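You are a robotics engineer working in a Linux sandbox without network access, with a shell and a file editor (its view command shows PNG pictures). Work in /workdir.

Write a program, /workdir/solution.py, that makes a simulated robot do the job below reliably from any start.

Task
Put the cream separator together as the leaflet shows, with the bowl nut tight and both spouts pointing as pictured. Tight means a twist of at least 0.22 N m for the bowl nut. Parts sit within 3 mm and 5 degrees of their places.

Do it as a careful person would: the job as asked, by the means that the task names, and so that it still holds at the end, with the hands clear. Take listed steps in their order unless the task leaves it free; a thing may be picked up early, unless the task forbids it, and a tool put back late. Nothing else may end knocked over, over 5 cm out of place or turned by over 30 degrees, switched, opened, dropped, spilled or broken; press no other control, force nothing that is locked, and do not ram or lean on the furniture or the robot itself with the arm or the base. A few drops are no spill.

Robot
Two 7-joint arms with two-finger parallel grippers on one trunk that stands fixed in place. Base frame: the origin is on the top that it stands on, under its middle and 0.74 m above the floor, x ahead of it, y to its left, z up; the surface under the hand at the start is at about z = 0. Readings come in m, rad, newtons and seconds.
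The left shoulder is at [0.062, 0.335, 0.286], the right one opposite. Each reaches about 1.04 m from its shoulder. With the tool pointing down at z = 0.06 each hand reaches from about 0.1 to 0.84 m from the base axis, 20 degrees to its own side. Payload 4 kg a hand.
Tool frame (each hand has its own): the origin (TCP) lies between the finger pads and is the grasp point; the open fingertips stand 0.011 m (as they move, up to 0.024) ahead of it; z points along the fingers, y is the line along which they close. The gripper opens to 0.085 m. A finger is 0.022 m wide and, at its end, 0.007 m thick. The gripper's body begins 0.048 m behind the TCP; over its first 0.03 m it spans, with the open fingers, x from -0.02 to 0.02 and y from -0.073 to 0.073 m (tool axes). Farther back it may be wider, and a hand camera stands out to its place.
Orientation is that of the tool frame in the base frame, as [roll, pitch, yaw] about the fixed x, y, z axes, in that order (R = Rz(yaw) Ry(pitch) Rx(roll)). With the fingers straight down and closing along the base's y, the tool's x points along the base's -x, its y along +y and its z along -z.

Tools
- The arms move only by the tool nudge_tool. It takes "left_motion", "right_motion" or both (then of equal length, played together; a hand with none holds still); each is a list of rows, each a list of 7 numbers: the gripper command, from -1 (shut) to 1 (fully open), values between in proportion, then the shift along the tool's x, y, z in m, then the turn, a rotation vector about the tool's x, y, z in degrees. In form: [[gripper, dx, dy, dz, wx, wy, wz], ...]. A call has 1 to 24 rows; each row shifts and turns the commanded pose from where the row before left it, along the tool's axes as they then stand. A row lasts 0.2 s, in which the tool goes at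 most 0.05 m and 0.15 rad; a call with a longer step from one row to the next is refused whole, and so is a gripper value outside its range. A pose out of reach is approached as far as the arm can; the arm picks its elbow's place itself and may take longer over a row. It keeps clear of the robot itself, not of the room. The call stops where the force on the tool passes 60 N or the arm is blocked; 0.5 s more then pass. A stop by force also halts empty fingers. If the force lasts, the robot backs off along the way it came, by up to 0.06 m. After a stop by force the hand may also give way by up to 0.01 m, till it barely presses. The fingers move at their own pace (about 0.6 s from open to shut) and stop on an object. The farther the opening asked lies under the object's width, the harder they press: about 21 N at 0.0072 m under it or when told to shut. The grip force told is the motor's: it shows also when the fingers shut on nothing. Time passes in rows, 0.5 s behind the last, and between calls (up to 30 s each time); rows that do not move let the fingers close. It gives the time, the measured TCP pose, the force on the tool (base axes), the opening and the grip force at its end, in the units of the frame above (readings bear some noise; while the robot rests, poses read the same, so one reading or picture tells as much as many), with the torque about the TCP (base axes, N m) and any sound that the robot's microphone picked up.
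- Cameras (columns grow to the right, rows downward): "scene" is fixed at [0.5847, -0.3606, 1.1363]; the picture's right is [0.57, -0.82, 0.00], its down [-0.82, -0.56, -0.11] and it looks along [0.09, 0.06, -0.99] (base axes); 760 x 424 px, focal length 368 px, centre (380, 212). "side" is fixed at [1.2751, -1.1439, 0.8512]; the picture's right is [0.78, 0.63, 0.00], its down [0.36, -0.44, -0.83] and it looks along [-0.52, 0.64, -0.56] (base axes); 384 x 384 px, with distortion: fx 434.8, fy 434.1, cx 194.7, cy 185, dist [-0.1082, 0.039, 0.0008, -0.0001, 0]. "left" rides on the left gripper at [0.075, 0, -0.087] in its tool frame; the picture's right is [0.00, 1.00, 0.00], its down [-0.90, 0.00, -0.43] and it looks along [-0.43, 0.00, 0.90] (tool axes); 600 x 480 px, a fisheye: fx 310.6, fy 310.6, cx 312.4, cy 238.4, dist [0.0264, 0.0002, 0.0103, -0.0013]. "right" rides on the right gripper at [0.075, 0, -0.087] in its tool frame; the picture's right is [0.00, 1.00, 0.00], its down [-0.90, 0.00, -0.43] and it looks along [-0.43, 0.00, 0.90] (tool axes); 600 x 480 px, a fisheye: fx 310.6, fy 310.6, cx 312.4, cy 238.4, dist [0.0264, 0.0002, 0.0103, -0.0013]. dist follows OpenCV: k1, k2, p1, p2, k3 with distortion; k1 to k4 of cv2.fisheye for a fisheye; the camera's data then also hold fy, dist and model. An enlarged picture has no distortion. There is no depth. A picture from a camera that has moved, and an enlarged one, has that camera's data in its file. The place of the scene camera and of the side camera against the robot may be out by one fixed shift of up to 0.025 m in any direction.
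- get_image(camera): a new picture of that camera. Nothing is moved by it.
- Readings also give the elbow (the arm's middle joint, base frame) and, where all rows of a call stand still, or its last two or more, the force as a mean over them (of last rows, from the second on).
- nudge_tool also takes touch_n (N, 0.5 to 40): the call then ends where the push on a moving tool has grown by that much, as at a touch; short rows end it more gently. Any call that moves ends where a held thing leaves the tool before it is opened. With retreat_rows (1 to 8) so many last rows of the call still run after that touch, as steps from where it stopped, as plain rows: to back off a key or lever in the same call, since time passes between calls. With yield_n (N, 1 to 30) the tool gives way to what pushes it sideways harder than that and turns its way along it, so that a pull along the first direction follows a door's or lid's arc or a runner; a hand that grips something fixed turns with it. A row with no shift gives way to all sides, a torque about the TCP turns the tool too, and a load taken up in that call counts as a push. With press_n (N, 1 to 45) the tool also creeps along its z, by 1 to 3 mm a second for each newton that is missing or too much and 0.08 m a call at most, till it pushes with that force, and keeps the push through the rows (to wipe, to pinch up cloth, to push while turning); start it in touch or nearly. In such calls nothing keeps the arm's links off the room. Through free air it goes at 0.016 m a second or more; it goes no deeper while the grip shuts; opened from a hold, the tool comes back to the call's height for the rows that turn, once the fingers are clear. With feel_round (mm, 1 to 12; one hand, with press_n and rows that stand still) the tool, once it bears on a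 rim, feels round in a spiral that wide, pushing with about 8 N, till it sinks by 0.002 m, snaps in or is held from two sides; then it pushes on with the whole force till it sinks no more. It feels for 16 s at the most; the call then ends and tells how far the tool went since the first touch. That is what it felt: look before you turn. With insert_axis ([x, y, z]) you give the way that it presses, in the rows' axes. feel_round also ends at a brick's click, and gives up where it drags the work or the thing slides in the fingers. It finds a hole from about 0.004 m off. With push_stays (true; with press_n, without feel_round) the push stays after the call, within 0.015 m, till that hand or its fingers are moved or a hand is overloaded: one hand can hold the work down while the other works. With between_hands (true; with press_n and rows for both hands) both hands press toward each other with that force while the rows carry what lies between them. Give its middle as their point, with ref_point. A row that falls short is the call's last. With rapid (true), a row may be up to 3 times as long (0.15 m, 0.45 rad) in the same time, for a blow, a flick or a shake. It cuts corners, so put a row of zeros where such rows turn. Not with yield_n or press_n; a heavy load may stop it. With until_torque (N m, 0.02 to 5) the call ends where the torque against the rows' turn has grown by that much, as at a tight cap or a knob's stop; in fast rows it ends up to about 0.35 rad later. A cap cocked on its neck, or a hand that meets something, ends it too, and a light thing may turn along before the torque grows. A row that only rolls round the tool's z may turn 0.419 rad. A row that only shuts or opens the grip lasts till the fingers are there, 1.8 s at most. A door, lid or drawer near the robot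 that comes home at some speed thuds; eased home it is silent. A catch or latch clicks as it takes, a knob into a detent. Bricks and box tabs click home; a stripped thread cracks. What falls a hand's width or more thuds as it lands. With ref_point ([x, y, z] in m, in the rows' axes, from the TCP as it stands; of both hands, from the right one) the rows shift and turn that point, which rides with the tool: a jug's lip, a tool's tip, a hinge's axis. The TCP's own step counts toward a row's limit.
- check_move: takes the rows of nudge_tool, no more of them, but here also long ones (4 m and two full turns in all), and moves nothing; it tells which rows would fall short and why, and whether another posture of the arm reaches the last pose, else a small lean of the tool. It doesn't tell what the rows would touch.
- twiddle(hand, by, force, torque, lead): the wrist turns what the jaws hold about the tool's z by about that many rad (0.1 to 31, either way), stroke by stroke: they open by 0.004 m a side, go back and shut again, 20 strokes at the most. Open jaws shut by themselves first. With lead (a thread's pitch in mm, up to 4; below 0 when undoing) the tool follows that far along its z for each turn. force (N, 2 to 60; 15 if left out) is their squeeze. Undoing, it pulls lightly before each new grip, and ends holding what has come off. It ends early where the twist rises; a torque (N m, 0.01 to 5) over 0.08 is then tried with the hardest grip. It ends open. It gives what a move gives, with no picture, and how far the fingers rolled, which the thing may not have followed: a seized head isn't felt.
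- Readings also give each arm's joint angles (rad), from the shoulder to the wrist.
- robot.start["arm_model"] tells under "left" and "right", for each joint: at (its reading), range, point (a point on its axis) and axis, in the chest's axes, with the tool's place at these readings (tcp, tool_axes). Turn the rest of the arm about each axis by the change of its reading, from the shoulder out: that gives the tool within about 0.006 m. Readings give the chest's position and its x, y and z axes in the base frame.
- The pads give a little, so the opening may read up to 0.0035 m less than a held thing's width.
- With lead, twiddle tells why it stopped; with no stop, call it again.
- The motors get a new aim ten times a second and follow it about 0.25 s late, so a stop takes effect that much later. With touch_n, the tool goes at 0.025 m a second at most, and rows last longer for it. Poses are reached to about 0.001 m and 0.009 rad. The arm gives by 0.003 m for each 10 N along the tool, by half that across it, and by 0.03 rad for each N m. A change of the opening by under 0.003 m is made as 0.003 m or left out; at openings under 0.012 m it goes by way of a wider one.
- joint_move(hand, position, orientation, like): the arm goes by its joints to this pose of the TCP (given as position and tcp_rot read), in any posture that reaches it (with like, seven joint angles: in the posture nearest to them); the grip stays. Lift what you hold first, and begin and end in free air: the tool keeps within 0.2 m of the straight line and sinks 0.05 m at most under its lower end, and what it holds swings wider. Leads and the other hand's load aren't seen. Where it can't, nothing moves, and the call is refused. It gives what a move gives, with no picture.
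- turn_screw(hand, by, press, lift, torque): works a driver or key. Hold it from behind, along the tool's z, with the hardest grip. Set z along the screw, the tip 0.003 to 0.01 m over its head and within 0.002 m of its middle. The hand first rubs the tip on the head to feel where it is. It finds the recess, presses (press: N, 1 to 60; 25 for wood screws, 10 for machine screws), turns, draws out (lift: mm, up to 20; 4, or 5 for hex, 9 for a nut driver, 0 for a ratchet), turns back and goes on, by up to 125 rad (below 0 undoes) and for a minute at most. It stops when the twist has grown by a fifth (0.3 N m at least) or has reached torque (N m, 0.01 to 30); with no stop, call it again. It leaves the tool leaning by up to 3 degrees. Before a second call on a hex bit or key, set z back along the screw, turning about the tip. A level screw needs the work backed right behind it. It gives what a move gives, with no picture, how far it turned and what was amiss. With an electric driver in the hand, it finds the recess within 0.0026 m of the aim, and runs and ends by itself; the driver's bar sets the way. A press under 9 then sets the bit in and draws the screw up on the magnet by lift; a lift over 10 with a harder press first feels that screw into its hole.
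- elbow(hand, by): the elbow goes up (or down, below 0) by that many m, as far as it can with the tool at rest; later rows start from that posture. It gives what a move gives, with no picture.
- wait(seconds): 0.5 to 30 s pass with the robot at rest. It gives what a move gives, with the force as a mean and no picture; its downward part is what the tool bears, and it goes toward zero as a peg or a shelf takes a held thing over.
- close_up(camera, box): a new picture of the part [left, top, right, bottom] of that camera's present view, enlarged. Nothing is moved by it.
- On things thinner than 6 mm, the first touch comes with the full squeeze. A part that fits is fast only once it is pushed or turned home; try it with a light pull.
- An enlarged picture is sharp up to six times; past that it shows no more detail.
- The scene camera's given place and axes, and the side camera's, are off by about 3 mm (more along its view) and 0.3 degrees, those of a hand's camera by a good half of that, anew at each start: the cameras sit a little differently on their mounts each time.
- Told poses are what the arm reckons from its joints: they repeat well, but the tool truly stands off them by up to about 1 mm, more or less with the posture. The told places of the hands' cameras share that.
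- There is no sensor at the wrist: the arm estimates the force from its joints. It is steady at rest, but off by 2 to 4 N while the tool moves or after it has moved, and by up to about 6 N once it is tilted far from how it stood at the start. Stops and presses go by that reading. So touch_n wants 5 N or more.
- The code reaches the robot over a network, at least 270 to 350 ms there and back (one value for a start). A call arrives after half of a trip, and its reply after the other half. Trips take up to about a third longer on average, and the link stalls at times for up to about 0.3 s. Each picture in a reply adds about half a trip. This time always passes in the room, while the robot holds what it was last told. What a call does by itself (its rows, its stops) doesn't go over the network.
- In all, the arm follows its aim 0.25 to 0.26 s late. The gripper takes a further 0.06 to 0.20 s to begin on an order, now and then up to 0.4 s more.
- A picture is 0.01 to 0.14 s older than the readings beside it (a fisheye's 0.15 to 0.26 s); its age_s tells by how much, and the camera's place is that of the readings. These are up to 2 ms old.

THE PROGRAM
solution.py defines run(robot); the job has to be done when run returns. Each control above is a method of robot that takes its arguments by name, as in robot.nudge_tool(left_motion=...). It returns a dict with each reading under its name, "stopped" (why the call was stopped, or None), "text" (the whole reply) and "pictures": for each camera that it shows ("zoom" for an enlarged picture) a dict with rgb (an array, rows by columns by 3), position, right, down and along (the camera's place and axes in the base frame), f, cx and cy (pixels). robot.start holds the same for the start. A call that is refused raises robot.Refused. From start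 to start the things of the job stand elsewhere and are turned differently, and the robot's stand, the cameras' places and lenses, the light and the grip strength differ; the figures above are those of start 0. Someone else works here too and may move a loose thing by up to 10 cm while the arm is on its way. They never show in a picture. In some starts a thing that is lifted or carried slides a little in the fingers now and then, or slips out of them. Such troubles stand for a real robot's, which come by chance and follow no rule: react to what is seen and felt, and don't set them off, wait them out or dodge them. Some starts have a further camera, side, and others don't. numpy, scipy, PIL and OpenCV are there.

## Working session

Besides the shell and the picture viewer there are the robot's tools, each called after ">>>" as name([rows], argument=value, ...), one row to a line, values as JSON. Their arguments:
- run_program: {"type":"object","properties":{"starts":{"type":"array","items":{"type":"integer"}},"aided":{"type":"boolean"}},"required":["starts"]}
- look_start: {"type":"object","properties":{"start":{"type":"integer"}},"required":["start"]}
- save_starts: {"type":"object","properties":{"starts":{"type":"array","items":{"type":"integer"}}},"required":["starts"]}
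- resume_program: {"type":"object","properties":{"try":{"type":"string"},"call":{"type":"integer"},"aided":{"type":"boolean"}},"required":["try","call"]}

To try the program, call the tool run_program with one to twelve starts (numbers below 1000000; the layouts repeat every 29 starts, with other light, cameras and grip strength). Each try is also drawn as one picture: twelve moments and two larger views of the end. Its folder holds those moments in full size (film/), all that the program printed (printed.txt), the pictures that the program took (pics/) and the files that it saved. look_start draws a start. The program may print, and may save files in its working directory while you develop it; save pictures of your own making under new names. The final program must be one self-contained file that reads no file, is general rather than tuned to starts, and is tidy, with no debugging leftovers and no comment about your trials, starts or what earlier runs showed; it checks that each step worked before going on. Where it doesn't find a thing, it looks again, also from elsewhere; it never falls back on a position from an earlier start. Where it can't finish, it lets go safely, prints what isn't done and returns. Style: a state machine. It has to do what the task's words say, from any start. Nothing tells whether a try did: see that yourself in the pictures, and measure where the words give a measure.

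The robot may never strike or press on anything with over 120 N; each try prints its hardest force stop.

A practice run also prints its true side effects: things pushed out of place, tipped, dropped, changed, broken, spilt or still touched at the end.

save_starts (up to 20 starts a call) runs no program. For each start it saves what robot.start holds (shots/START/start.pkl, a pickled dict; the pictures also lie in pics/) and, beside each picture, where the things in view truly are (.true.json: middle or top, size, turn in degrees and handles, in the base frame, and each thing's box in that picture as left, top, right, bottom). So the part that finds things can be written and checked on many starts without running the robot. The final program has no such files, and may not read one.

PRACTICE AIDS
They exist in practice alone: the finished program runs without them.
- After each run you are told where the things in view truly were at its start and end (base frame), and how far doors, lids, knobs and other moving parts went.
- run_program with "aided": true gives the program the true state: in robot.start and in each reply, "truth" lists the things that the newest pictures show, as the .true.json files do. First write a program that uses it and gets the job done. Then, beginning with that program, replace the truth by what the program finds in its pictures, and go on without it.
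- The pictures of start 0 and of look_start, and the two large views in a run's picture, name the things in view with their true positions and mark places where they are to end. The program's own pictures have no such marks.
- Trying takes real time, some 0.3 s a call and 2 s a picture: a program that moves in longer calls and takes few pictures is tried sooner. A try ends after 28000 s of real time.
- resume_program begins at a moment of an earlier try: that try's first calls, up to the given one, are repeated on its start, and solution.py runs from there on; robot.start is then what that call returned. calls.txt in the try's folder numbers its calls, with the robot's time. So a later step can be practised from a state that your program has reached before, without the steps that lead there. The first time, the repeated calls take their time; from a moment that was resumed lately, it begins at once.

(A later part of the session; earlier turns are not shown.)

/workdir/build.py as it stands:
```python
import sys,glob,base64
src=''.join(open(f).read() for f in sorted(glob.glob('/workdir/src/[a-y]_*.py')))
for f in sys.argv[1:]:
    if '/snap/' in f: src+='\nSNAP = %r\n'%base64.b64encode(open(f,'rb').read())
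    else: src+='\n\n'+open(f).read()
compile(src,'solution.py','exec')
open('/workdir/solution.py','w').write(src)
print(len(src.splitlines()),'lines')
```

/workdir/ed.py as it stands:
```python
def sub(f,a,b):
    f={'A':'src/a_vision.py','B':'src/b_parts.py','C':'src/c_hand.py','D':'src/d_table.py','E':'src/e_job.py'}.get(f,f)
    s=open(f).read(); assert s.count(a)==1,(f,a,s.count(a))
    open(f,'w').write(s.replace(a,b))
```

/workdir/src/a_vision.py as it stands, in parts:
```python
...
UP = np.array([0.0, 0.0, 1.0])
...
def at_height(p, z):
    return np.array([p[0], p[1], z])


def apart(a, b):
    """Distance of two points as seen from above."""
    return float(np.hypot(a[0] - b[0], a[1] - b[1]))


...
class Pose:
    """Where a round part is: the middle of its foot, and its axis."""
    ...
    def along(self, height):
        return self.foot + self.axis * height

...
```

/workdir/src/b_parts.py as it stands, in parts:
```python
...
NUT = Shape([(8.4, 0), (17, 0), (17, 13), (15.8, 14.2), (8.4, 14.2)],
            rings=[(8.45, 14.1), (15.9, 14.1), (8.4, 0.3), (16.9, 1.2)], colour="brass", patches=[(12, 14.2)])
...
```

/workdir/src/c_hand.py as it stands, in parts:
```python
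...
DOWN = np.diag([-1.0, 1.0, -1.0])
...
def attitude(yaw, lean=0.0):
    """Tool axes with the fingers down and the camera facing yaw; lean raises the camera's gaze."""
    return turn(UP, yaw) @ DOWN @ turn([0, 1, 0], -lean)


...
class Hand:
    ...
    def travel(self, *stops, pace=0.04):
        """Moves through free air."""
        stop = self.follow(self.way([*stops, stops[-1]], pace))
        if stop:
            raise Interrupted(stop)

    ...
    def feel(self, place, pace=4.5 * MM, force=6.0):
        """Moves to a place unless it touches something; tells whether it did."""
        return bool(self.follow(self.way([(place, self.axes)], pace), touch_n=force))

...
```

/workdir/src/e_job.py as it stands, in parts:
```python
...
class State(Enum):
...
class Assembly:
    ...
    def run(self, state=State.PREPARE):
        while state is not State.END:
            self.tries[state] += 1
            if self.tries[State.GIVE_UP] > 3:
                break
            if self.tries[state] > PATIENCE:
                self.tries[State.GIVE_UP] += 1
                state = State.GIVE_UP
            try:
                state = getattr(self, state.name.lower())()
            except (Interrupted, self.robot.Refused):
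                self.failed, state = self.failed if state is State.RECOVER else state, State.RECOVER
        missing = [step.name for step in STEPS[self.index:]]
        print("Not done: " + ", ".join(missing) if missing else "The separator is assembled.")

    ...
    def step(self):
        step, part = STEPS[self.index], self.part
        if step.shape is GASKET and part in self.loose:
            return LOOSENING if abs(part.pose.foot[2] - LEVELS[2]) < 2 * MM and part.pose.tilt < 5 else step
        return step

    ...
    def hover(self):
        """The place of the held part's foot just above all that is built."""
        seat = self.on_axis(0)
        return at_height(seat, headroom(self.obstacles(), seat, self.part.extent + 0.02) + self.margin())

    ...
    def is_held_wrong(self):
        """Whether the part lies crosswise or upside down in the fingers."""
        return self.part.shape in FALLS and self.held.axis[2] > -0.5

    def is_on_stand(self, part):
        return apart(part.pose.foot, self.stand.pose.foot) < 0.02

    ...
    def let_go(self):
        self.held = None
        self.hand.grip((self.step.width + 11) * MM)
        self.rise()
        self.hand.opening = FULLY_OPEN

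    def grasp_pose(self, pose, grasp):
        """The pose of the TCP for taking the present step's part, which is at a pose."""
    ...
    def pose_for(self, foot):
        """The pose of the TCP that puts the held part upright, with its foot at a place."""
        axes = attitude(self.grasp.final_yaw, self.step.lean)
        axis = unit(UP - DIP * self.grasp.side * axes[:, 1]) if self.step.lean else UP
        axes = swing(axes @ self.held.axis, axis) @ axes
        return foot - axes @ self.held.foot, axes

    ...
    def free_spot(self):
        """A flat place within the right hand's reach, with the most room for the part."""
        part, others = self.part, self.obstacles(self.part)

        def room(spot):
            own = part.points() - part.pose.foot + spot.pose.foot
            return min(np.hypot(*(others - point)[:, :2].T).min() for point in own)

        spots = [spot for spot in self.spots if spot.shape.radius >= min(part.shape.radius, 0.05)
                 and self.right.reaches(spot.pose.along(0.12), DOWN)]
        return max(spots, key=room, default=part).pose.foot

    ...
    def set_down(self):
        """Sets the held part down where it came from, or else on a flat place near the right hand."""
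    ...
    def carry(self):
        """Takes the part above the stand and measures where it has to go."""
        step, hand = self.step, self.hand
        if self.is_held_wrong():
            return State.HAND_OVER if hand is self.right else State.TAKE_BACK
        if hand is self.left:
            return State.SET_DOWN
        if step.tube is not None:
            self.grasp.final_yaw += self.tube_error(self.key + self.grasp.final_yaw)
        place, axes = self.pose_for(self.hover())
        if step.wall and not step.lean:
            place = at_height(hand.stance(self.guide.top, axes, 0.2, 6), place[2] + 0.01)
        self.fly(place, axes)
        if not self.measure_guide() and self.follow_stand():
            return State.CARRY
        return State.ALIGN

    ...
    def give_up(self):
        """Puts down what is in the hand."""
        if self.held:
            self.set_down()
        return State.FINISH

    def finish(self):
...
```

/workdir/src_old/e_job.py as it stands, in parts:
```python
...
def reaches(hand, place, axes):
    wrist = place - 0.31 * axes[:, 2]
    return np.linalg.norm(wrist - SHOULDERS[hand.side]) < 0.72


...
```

View /workdir/runs/036_start5/film.png

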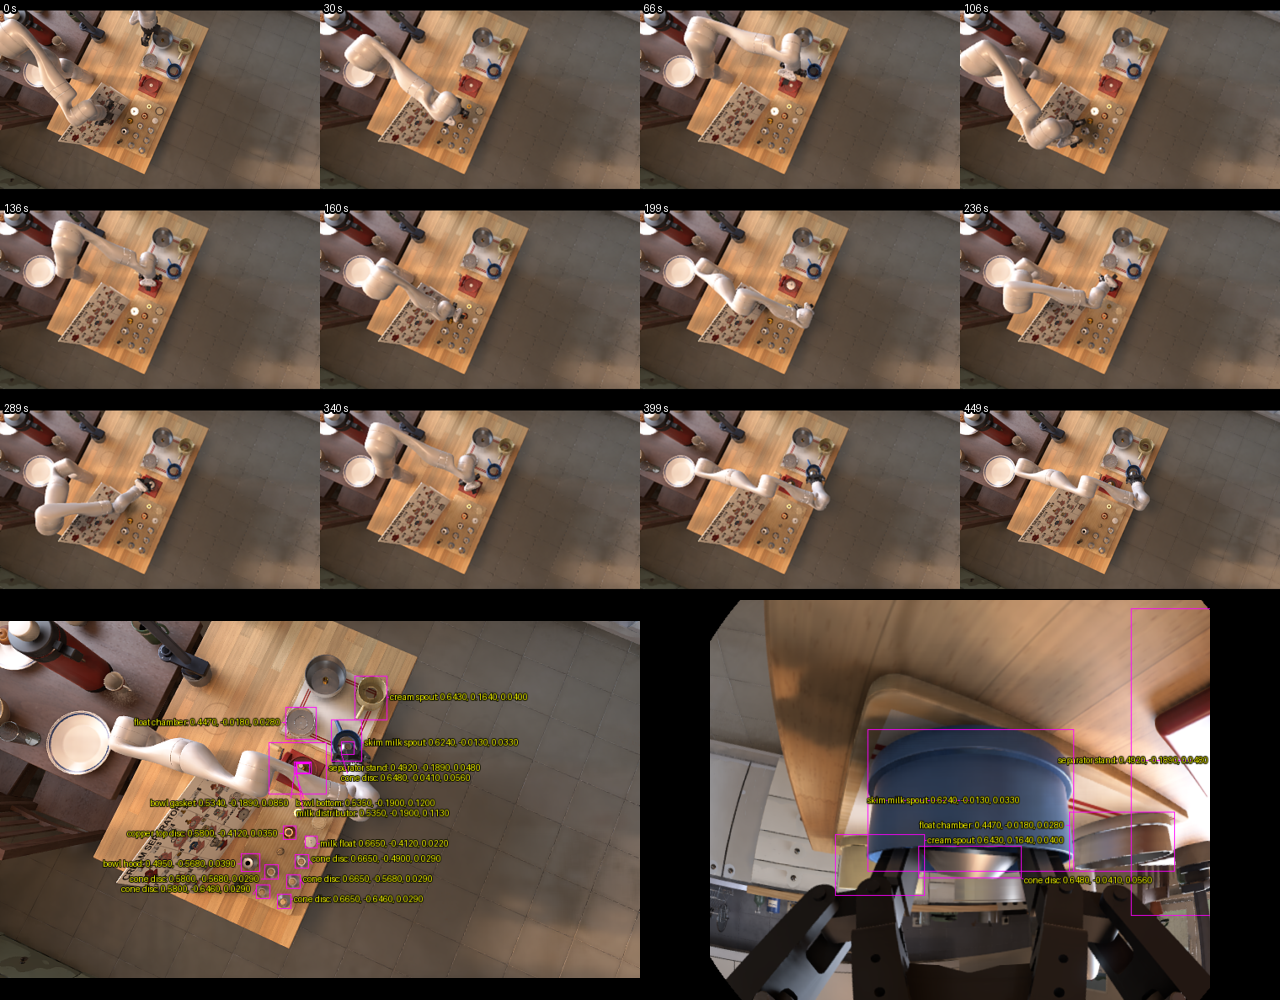

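```bash
cd /workdir && cp -r src src_036 && cat > e5.py <<'EOF'
from ed import sub
sub('E', '''        spots = [spot for spot in self.spots if spot.shape.radius >= min(part.shape.radius, 0.05)
                 and self.right.reaches(spot.pose.along(0.12), DOWN)]
''', '''        spots = [spot for spot in self.spots if spot.shape.radius >= min(part.shape.radius - 0.01, 0.05)
                 and all(apart(spot.middle, other.middle) > other.shape.radius for other in self.loose if other is not part)
                 and self.right.reaches(spot.pose.along(0.12), DOWN)]
''')
sub('E', '''    def is_on_stand(self, part):
''', '''    def is_held_askew(self):
        """Whether the hand would have to tip too far to hold the part upright."""
        place, axes = self.pose_for(np.zeros(3))
        return Pose(place, -axes[:, 2]).tilt > abs(self.step.lean) + (7 if self.step.shape is NUT else 20)

    def is_on_stand(self, part):
''')
sub('E', '''        place, axes = self.pose_for(self.hover())
        if Pose(place, -axes[:, 2]).tilt > abs(step.lean) + (7 if step.shape is NUT else 20):
            return State.SET_DOWN
        hand.travel((place, axes), pace=0.02)
''', '''        if self.is_held_askew():
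            return State.SET_DOWN
        hand.travel(self.pose_for(self.hover()), pace=0.02)
''')
sub('E', '''        if hand is self.left:
            return State.SET_DOWN
        if step.tube''', '''        if hand is self.left or self.is_held_askew():
            return State.SET_DOWN
        if step.tube''')
EOF
python3 e5.py && grep -n "def set_down" -A 13 src/e_job.py && grep -n "class Pose" -A 45 src/a_vision.py
```

```text
529:    def set_down(self):
530-        """Sets the held part down where it came from, or else on a flat place near the right hand."""
531-        hand, part = self.hand, self.part
532-        foot = self.free_spot() if hand is self.left or part.pose.tilt > 12 else part.pose.foot
533-        self.grasp.final_yaw = self.grasp.yaw
534-        place, axes = (foot + 0.02 * UP, attitude(180)) if self.is_held_wrong() else self.pose_for(foot)
535-        self.fly(place + 0.04 * UP, axes)
536-        hand.feel(place - 5 * MM * UP, 2.5 * MM)
537-        part.pose = self.held_pose() if self.is_held_wrong() else Pose(foot)
538-        self.loose.append(part)
539-        self.let_go()
540-        return State.CHOOSE
541-
542-    def hand_over(self):
71:class Pose:
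72-    """Where a round part is: the middle of its foot, and its axis."""
73-    foot: np.ndarray
74-    axis: np.ndarray = field(default_factory=UP.copy)
75-    support: float = 0.0
76-
77-    @property
78-    def tilt(self):
79-        return float(np.degrees(np.arccos(np.clip(self.axis[2], -1, 1))))
80-
81-    @property
82-    def fallen(self):
83-        return self.tilt > 58
84-
85-    def along(self, height):
86-        return self.foot + self.axis * height
87-
88-    def tipped(self, pivot, angles, step):
89-        """Poses that are tipped from this one about a point by the angles, to all sides, step degrees apart."""
90-        frame = swing(UP, self.axis)
91-        axes = [frame @ point for angle in np.radians(angles)
92-                for point in circle(np.sin(angle), np.cos(angle), int(360 / step * np.sin(angle)) or 1)]
93-        return [Pose(pivot + swing(self.axis, axis) @ (self.foot - pivot), axis) for axis in axes]
94-
95-
96-class Shape:
97-    """Drawing of a round part: its cross-section, its circular edges (radius,
98-    height), its straight walls (radius, from, to) and patches of its colour.
99-    A part that may fall over has a second drawing of what shows then."""
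100-    CELL = 0.25 * MM
101-
102-    def __init__(self, section, rings, walls=(), colour=None, patches=(), fallen=None):
103-        self.section = np.array(section, float) * MM
104-        self.rings = np.array(rings, float).reshape(-1, 2) * MM
105-        self.walls = np.array(walls, float).reshape(-1, 3) * MM
106-        self.patches = np.array(patches, float).reshape(-1, 2) * MM
107-        self.colour, self.fallen = colour, fallen
108-        self.radius, self.height = self.section.max(0)
109-        margin = 4
110-        mirrored = np.round(self.section / self.CELL).astype(np.int32) + margin
111-        mirrored[self.section[:, 0] == 0, 0] = 0
112-        solid = np.zeros(mirrored.max(0)[::-1] + margin, np.uint8)
113-        cv2.fillPoly(solid, [mirrored], 1)
114-        self.solid = cv2.erode(solid, np.ones((5, 5), np.uint8))[margin:, margin:] > 0
115-
116-    def drawing(self, pose):
```

```bash
cd /workdir && cat > e6.py <<'EOF'
from ed import sub
sub('E', '''        if hand is self.left or self.is_held_askew():
            return State.SET_DOWN
        if step.tube''', '''        if hand is self.left:
            return State.SET_DOWN
        if step.tube''')
sub('E', '''        place, axes = (foot + 0.02 * UP, attitude(180)) if self.is_held_wrong() else self.pose_for(foot)
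''', '''        if self.is_held_wrong():
            place, axes = foot + 0.02 * UP, attitude(180)
        else:
            place, axes = self.grasp_pose(Pose(foot), self.grasp) if self.is_held_askew() else self.pose_for(foot)
''')
sub('E', '''        """Puts down what is in the hand."""
        if self.held:
            self.set_down()
        return State.FINISH
''', '''        """Puts down what is in the hand: on a free place or, failing that, on what is under it."""
        if self.held and self.tries[State.GIVE_UP] < 3:
            self.set_down()
        elif self.held:
            self.hand.feel(at_height(self.hand.place, 0.03))
            self.let_go()
        return State.FINISH
''')
sub('E', '''            if self.tries[State.GIVE_UP] > 3:
''', '''            if self.tries[State.GIVE_UP] > 4:
''')
sub('E', '''        spots = [spot for spot in self.spots if spot.shape.radius >= min(part.shape.radius - 0.01, 0.05)
                 and all(apart(spot.middle, other.middle) > other.shape.radius for other in self.loose if other is not part)
                 and self.right.reaches(spot.pose.along(0.12), DOWN)]
''', '''        def is_taken(spot):
            return any(apart(spot.top, other.top) < other.shape.radius for other in self.loose if other is not part)

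        spots = [spot for spot in self.spots if spot.shape.radius >= min(part.shape.radius - 0.01, 0.05)
                 and not is_taken(spot) and self.right.reaches(spot.pose.along(0.12), DOWN)]
''')
EOF
python3 e6.py && sed -n '/def run(self/,/print(/p' src/e_job.py && cat mock.py | head -120
```

```text
    def run(self, state=State.PREPARE):
        while state is not State.END:
            self.tries[state] += 1
            if self.tries[State.GIVE_UP] > 4:
                break
            if self.tries[state] > PATIENCE:
                self.tries[State.GIVE_UP] += 1
                state = State.GIVE_UP
            try:
                state = getattr(self, state.name.lower())()
            except (Interrupted, self.robot.Refused):
                self.failed, state = self.failed if state is State.RECOVER else state, State.RECOVER
        missing = [step.name for step in STEPS[self.index:]]
        print("Not done: " + ", ".join(missing) if missing else "The separator is assembled.")
"""Kinematic stand-in for the robot and the vision, to exercise the state machine's logic."""
import sys, numpy as np, pickle, json, random, traceback
from scipy.spatial.transform import Rotation as R
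from dev import load
S=load(); MM=1e-3
name=lambda sh:next(n for n,v in S.__dict__.items() if v is sh)
class World:
    def __init__(w,seed,trouble):
        w.r=random.Random(seed); w.trouble=trouble; w.t=0; w.calls=0; w.log=[]
        P=lambda sh,x,y,z,t=0:S.Part(sh,S.Pose(np.array([x,y,z])*MM),t)
        j=lambda:w.r.uniform(-15,15); a,b,c,d=j()+15,j(),j()+15,j()
        w.stand=P(S.STAND,542,-190,0,1)
        w.parts=[P(sh,x+a,y+b,z) for sh,x,y,z in [(S.BOTTOM,480,-402,10),(S.GASKET,654,-335,22.5),(S.DISTRIBUTOR,475,-480,10),*[(S.DISC,x,y,22.5) for x in (555,640) for y in (-487,-565,-643)],(S.COPPER,565,-407,22.5),(S.HOOD,470,-558,10),(S.NUT,569,-329,10),(S.FLOAT,649,-413,10),(S.PLUG,465,-636,10)]]
        w.parts+=[P(S.SKIM,638+c,-13+d,10,143),P(S.CREAM,623+c,191+d,10,-90),P(S.CHAMBER,443+c,-29+d,10),P(S.TANK,447+c,158+d,10)]
        w.start=pickle.load(open('shots/%d/start.pkl'%(seed%29),'rb'))
        w.h={s:dict(p=np.array(w.start[s+'_position']),R=R.from_euler('xyz',w.start[s+'_tcp_rot']).as_matrix(),w=.085,held=None) for s in('left','right')}
        w.placed=[]
    class Refused(Exception): pass
    def reply(w,stop=None):
        w.calls+=1; w.t+=.9
        if w.calls>4000: raise RuntimeError('endless')
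        d=dict(stopped=stop,text='',time=w.t)
        for s,h in w.h.items():
            d[s+'_position']=h['p'].tolist(); d[s+'_tcp_rot']=R.from_matrix(h['R']).as_euler('xyz').tolist(); d[s+'_width']=h['w']; d[s+'_joint angles']=S.POSTURES[s]
        return d
    def step_of(w,p):
        return next(s for s in S.STEPS[min(len([q for q in w.placed if q is not p]),17):]+S.STEPS if s.shape is p.shape)
    def drop(w,h):
        p=h['held'][0]; h['held']=None; st=w.step_of(p)
        if S.apart(p.pose.foot,w.stand.pose.foot)<.004:
            z=st.seat+(st.short if p.shape is S.NUT and p.pose.foot[2]>.15 else 0)
            p.pose=S.Pose(S.at_height(w.stand.pose.foot,z*MM)); w.placed.append(p)
            if w.r.random()<w.trouble*.5 and p.shape is not S.NUT: p.pose=S.Pose(p.pose.foot+[0,0,.006],S.unit(np.array([.12,0,1]))); w.log.append('askew '+name(p.shape))
        elif S.apart(p.pose.foot,w.stand.pose.foot)<.12: p.pose=S.Pose(np.array([.70,-.2+w.r.uniform(-.1,.1),0]))
        else: p.pose=S.Pose(S.at_height(p.pose.foot,.01))
    def nudge_tool(w,left_motion=None,right_motion=None,touch_n=None,**k):
        side='left' if left_motion else 'right'; rows=left_motion or right_motion; h=w.h[side]
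        assert 1<=len(rows)<=24; json.dumps(rows)
        for row in rows:
            assert -1<=row[0]<=1 and np.linalg.norm(row[1:4])<=.05 and np.radians(np.linalg.norm(row[4:]))<=.15,row
        if w.r.random()<w.trouble*.02: w.log.append('force stop'); return w.reply('force')
        for row in rows:
            w.t+=max(.2,np.linalg.norm(row[1:4])/.025 if touch_n else 0)
            ask=(row[0]+1)/2*.085
            if h['held'] and ask>h['w']+.001: w.drop(h)
            if not h['held']:
                if ask<.001 and h['w']>.001:
                    for p in [q for q in w.parts if q not in w.placed[:-1]]:
                        st=w.step_of(p); tip=h['p']+h['R']@[np.sign(st.lean)*.011,0,S.fingertips(st.width*MM)]
                        if abs(S.apart(tip,p.pose.along(st.tips*MM))-st.wall*MM)<.004 and abs(tip[2]-p.pose.foot[2]-st.tips*MM)<.009:
                            h['held']=(p,(p.pose.foot-h['p'])@h['R'],p.pose.axis@h['R'],p.turn-S.tip_and_yaw(h['R'])[1]+w.r.uniform(-4,4)); ask=st.width*MM
                            if p in w.placed: w.placed.remove(p)
                            break
                if abs(ask-.0575)<1e-4:
                    g=w.parts[1]; a=h['R'][:,1]
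                    if abs(g.pose.foot[2]-.0225)<1e-6 and S.apart(g.pose.foot,h['p'])<.005: g.pose=S.Pose(g.pose.foot+.006*a-[0,0,.001],S.turn(np.cross(S.UP,a),8)@S.UP)
                h['w']=ask
            p1=h['p']+h['R']@row[1:4]; R1=h['R']@R.from_rotvec(row[4:],degrees=True).as_matrix()
            if np.linalg.norm(p1-.31*R1[:,2]-S.SHOULDERS[side])>.733: w.log.append('short %s %s'%(side,p1.round(3))); return w.reply()
            h['p'],h['R']=p1,R1
            if h['held']:
                p,f,a,key=h['held']; p.pose=S.Pose(h['p']+h['R']@f,h['R']@a); p.turn=key+S.tip_and_yaw(h['R'])[1]; st=w.step_of(p)
                on=S.apart(p.pose.foot,w.stand.pose.foot)<.01
                floor=(st.seat+st.short-(3 if p.shape is S.GASKET else 0))*MM if on else .01
                if on and touch_n and w.r.random()<w.trouble*.03: w.log.append('jam '+name(p.shape)); return w.reply('touch')
                if p.pose.foot[2]<floor-1e-4 and (h['R']@row[1:4])[2]<0:
                    dz=floor-p.pose.foot[2]; h['p'][2]+=dz; p.pose.foot[2]+=dz; return w.reply('touch')
                if w.r.random()<w.trouble*.01:
                    w.log.append('slip '+name(p.shape)); w.drop(h); h['w']=0; return w.reply('the held thing left the tool')
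            elif touch_n and w.r.random()<w.trouble*.05:
                p=min([q for q in w.parts if q not in w.placed] or w.parts,key=lambda p:S.apart(p.pose.foot,h['p']))
                to=S.at_height(p.pose.foot+S.heading(w.r.uniform(0,360))*w.r.uniform(.02,.1),.01)
                if p not in w.placed and p.shape is not S.PLUG and to[0]<.7 and all(S.apart(to,q.pose.foot)>p.extent+q.extent+.005 for q in w.parts+[w.stand] if q is not p):
                    p.pose=S.Pose(to); w.log.append('moved '+name(p.shape))
        return w.reply()
    def twiddle(w,hand,**k):
        h=w.h[hand]; n=next(p for p in w.parts if p.shape is S.NUT); dz=min(.005,n.pose.foot[2]-.144); h['p'][2]-=dz; n.pose.foot[2]-=dz; w.t+=60
        h['held']=None; h['w']=.05
        if n not in w.placed: w.placed.append(n)
        return w.reply('the twist at the wrist rose to the torque asked for' if dz<.005 else None)
    def joint_move(w,hand,position,orientation,like):
        w.h[hand].update(p=np.array(position),R=R.from_euler('xyz',orientation).as_matrix()); return w.reply()
class V:
    def __init__(v,w,c,r): v.w,v.c,v.r=w,c,r; w.t+=.8; w.calls+=1
    def fit(v,shape,guesses,reach=.005,depth=.005,slack=0,lean=0,behind=(),pinch=None):
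        g=guesses[0]; c=[p for p in v.w.parts+[v.w.stand] if p.shape is shape and S.apart(p.pose.foot,g.foot)<reach+.002 and abs(p.pose.foot[2]-g.foot[2])<depth+.004]
        if not c: return S.Pose(g.foot.copy(),g.axis,.1)
        p=max(c,key=lambda p:p.pose.foot[2]); return S.Pose(p.pose.foot+np.random.normal(0,2e-4,3),p.pose.axis.copy(),.8)
    def fit_tipped(v,shape,pose,pivot,reach,depth,most=32,behind=(),pinch=None): return v.fit(shape,[pose],reach,depth)
    def square_turn(v,*a): return 3.,.8
def mt(v,part,spread=180):
    part.turn=S.wrap(next(p.turn for p in v.w.parts+[v.w.stand] if p.shape is part.shape)); return True
S.measure_turn=mt; S.credit=lambda v,s,p:p.support; S.solve_mount=lambda *a:np.zeros(6)
S.sightings=lambda v,wanted:[(.8,S.Part(p.shape,S.Pose(p.pose.foot.copy()+1e-5,support=.8),p.turn)) for p in v.w.parts+[v.w.stand] if wanted.get(p.shape) and S.apart(p.pose.foot,v.c)<v.r and p.pose.foot[2]<.03]
S.fallen_sightings=lambda *a:[]
S.Hand.view=lambda h,c,r:V(h.robot,c,r)
for st in S.State:
    if st is not S.State.END:
        def wrapit(n,f):
            def g(self):
                self.robot.log.append(n+str(self.index)); return f(self)
            return g
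        setattr(S.Assembly,st.name.lower(),wrapit(st.name.lower(),getattr(S.Assembly,st.name.lower())))
if __name__=='__main__':
    tr=float(sys.argv[1])
    for seed in range(int(sys.argv[2]),int(sys.argv[3])):
        w=World(seed,tr); np.random.seed(seed)
        try: S.run(w)
        except Exception: traceback.print_exc(); print(w.log[-30:]); continue
        ok=[p.shape for p in w.placed]==[s.shape for s in S.STEPS]
        print(seed,ok,'t=%d calls=%d'%(w.t,w.calls),[l for l in w.log if ' ' in l][:14],[round(p.turn) for p in w.parts if p.shape in S.SPOUTS])
        if not ok or len(sys.argv)>4: print('   ',' '.join(w.log[-(500 if len(sys.argv)>4 else 60):]))
```

```bash
cd /workdir && sed -i 's/S.fallen_sightings=lambda \*a:\[\]/S.dropped_sightings=lambda *a:[]/' mock.py && python3 build.py && awk 'length>120' solution.py | head; timeout 500 python3 mock.py 1.0 0 10 2>&1 | cut -c1-330
```

```text
1645 lines
Not done: hood, bowl nut, skim milk spout, cream spout, float chamber, float, tank, plug
0 False t=1004 calls=547 ['force stop', 'jam BOTTOM', 'askew BOTTOM', 'moved NUT', 'jam BOTTOM', 'jam BOTTOM', 'slip BOTTOM', 'askew BOTTOM', 'jam BOTTOM', 'jam GASKET', 'slip GASKET', 'moved DISTRIBUTOR', 'slip DISTRIBUTOR', 'force stop'] [143, -90]
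    approach10 moved HOOD locate10 search10 choose10 locate10 approach10 moved HOOD moved HOOD locate10 search10 choose10 locate10 approach10 moved HOOD moved HOOD pick10 locate10 search10 choose10 locate10 approach10 pick10 carry10 align10 insert10 jam HOOD jam HOOD carry10 align10 insert10 jam HOOD jam HOOD slip HOOD askew HOO
Not done: float chamber, float, tank, plug
1 False t=1716 calls=871 ['force stop', 'moved BOTTOM', 'slip BOTTOM', 'moved GASKET', 'slip GASKET', 'jam DISTRIBUTOR', 'askew DISTRIBUTOR', 'jam DISTRIBUTOR', 'jam DISTRIBUTOR', 'jam DISTRIBUTOR', 'force stop', 'askew DISTRIBUTOR', 'force stop', 'jam DISTRIBUTOR'] [306, 56]
    verify14 locate14 approach14 pick14 carry14 align14 insert14 jam CHAMBER carry14 align14 insert14 release14 askew CHAMBER verify14 locate14 approach14 force stop recover14 verify14 force stop recover14 verify14 locate14 approach14 pick14 carry14 align14 insert14 jam CHAMBER carry14 align14 insert14 force stop carry14 align14
Not done: gasket, distributor, cone disc 1, cone disc 2, cone disc 3, cone disc 4, cone disc 5, cone disc 6, top disc, hood, bowl nut, skim milk spout, cream spout, float chamber, float, tank, plug
2 False t=430 calls=217 ['moved BOTTOM', 'moved BOTTOM', 'askew BOTTOM', 'askew BOTTOM', 'slip BOTTOM', 'askew BOTTOM', 'moved NUT', 'slip GASKET', 'askew GASKET', 'moved NUT', 'moved SKIM'] [143, -90]
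    carry0 align0 insert0 release0 askew BOTTOM verify0 locate0 approach0 pick0 carry0 align0 insert0 slip BOTTOM askew BOTTOM recover0 verify0 locate0 approach0 moved NUT pick0 carry0 align0 insert0 release0 verify0 choose1 locate1 approach1 loosen1 locate1 approach1 pick1 carry1 align1 insert1 slip GASKET askew GASKET recover1
Not done: gasket, distributor, cone disc 1, cone disc 2, cone disc 3, cone disc 4, cone disc 5, cone disc 6, top disc, hood, bowl nut, skim milk spout, cream spout, float chamber, float, tank, plug
3 False t=346 calls=178 ['force stop', 'jam BOTTOM', 'slip GASKET', 'jam GASKET', 'force stop', 'slip GASKET', 'askew GASKET', 'moved NUT', 'moved NUT', 'force stop'] [143, -90]
    approach0 pick0 carry0 align0 insert0 jam BOTTOM release0 verify0 choose1 locate1 approach1 loosen1 locate1 approach1 pick1 slip GASKET recover1 search1 choose1 locate1 approach1 pick1 carry1 align1 insert1 jam GASKET carry1 align1 force stop recover1 carry1 align1 insert1 slip GASKET askew GASKET recover1 verify1 nudge1 mov
Not done: gasket, distributor, cone disc 1, cone disc 2, cone disc 3, cone disc 4, cone disc 5, cone disc 6, top disc, hood, bowl nut, skim milk spout, cream spout, float chamber, float, tank, plug
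4 False t=373 calls=183 ['jam BOTTOM', 'force stop', 'force stop', 'jam GASKET', 'jam GASKET', 'askew GASKET', 'moved NUT'] [143, -90]
    approach0 pick0 carry0 align0 insert0 jam BOTTOM release0 verify0 choose1 locate1 approach1 loosen1 locate1 approach1 pick1 force stop recover1 carry1 align1 insert1 force stop carry1 align1 insert1 jam GASKET carry1 align1 insert1 jam GASKET set_down1 choose1 locate1 approach1 pick1 carry1 align1 insert1 release1 askew GASK
The separator is assembled.
5 True t=1884 calls=932 ['force stop', 'force stop', 'slip BOTTOM', 'slip GASKET', 'slip GASKET', 'jam GASKET', 'jam DISTRIBUTOR', 'jam DISTRIBUTOR', 'jam DISTRIBUTOR', 'jam DISTRIBUTOR', 'force stop', 'askew DISTRIBUTOR', 'force stop', 'jam DISTRIBUTOR'] [306, 54]
Not done: skim milk spout, cream spout, float chamber, float, tank, plug
6 False t=1373 calls=682 ['force stop', 'force stop', 'jam DISTRIBUTOR', 'slip DISTRIBUTOR', 'askew DISTRIBUTOR', 'force stop', 'jam DISTRIBUTOR', 'jam DISTRIBUTOR', 'jam DISTRIBUTOR', 'force stop', 'jam DISTRIBUTOR', 'askew DISTRIBUTOR', 'force stop', 'jam DISTRIBUTOR'] [307, -90]
    approach12 pick12 force stop locate12 approach12 pick12 carry12 align12 insert12 jam SKIM carry12 align12 insert12 slip SKIM askew SKIM recover12 verify12 locate12 approach12 pick12 slip SKIM askew SKIM recover12 verify12 locate12 approach12 pick12 carry12 align12 insert12 jam SKIM set_down12 askew SKIM choose12 locate12 app
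Not done: gasket, distributor, cone disc 1, cone disc 2, cone disc 3, cone disc 4, cone disc 5, cone disc 6, top disc, hood, bowl nut, skim milk spout, cream spout, float chamber, float, tank, plug
7 False t=363 calls=184 ['jam BOTTOM', 'slip BOTTOM', 'askew BOTTOM', 'jam BOTTOM', 'slip BOTTOM', 'jam GASKET', 'force stop', 'slip GASKET', 'askew GASKET', 'force stop', 'force stop', 'moved NUT', 'moved NUT'] [143, -90]
    slip BOTTOM askew BOTTOM recover0 verify0 locate0 approach0 pick0 carry0 align0 insert0 jam BOTTOM slip BOTTOM recover0 verify0 choose1 locate1 approach1 loosen1 locate1 approach1 pick1 carry1 align1 insert1 jam GASKET carry1 align1 insert1 force stop carry1 align1 insert1 slip GASKET askew GASKET recover1 verify1 nudge1 for
Not done: gasket, distributor, cone disc 1, cone disc 2, cone disc 3, cone disc 4, cone disc 5, cone disc 6, top disc, hood, bowl nut, skim milk spout, cream spout, float chamber, float, tank, plug
8 False t=329 calls=164 ['force stop', 'jam BOTTOM', 'slip BOTTOM', 'slip GASKET', 'askew GASKET', 'moved NUT', 'moved NUT', 'moved NUT', 'force stop'] [143, -90]
    survey0 calibrate0 force stop recover0 calibrate0 choose0 locate0 approach0 pick0 carry0 align0 insert0 jam BOTTOM slip BOTTOM recover0 verify0 choose1 locate1 approach1 loosen1 locate1 approach1 pick1 carry1 slip GASKET recover1 search1 choose1 locate1 approach1 pick1 carry1 align1 insert1 release1 askew GASKET verify1 nudg
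The separator is assembled.
9 True t=1864 calls=960 ['force stop', 'slip BOTTOM', 'force stop', 'jam BOTTOM', 'askew BOTTOM', 'slip BOTTOM', 'jam GASKET', 'slip GASKET', 'jam DISTRIBUTOR', 'slip DISC', 'force stop', 'force stop', 'jam DISC', 'slip DISC'] [306, 56]
```

```bash
cd /workdir && timeout 400 python3 mock.py 0.3 10 22 2>&1 | grep -E "^[0-9]+ |Traceback|Error" | cut -c1-60; python3 build.py x/debug.py
```

```text
10 False t=307 calls=153 ['slip BOTTOM', 'askew GASKET', 'mo
11 True t=972 calls=426 ['slip BOTTOM', 'slip DISC', 'force 
12 True t=1189 calls=548 ['jam BOTTOM', 'moved DISTRIBUTOR',
13 True t=1201 calls=560 ['jam BOTTOM', 'jam BOTTOM', 'jam B
14 True t=931 calls=411 ['slip GASKET', 'slip DISC', 'slip D
15 True t=1073 calls=472 ['jam BOTTOM', 'jam BOTTOM', 'jam D
16 True t=1255 calls=584 ['jam DISTRIBUTOR', 'jam DISTRIBUTO
17 True t=1054 calls=466 ['askew BOTTOM', 'jam BOTTOM', 'jam
18 True t=1065 calls=491 ['jam DISC', 'force stop', 'moved H
19 False t=311 calls=154 ['askew GASKET'] [143, -90]
20 False t=302 calls=152 ['slip BOTTOM', 'askew GASKET'] [14
21 True t=1029 calls=462 ['force stop', 'moved DISTRIBUTOR',
1735 lines
```

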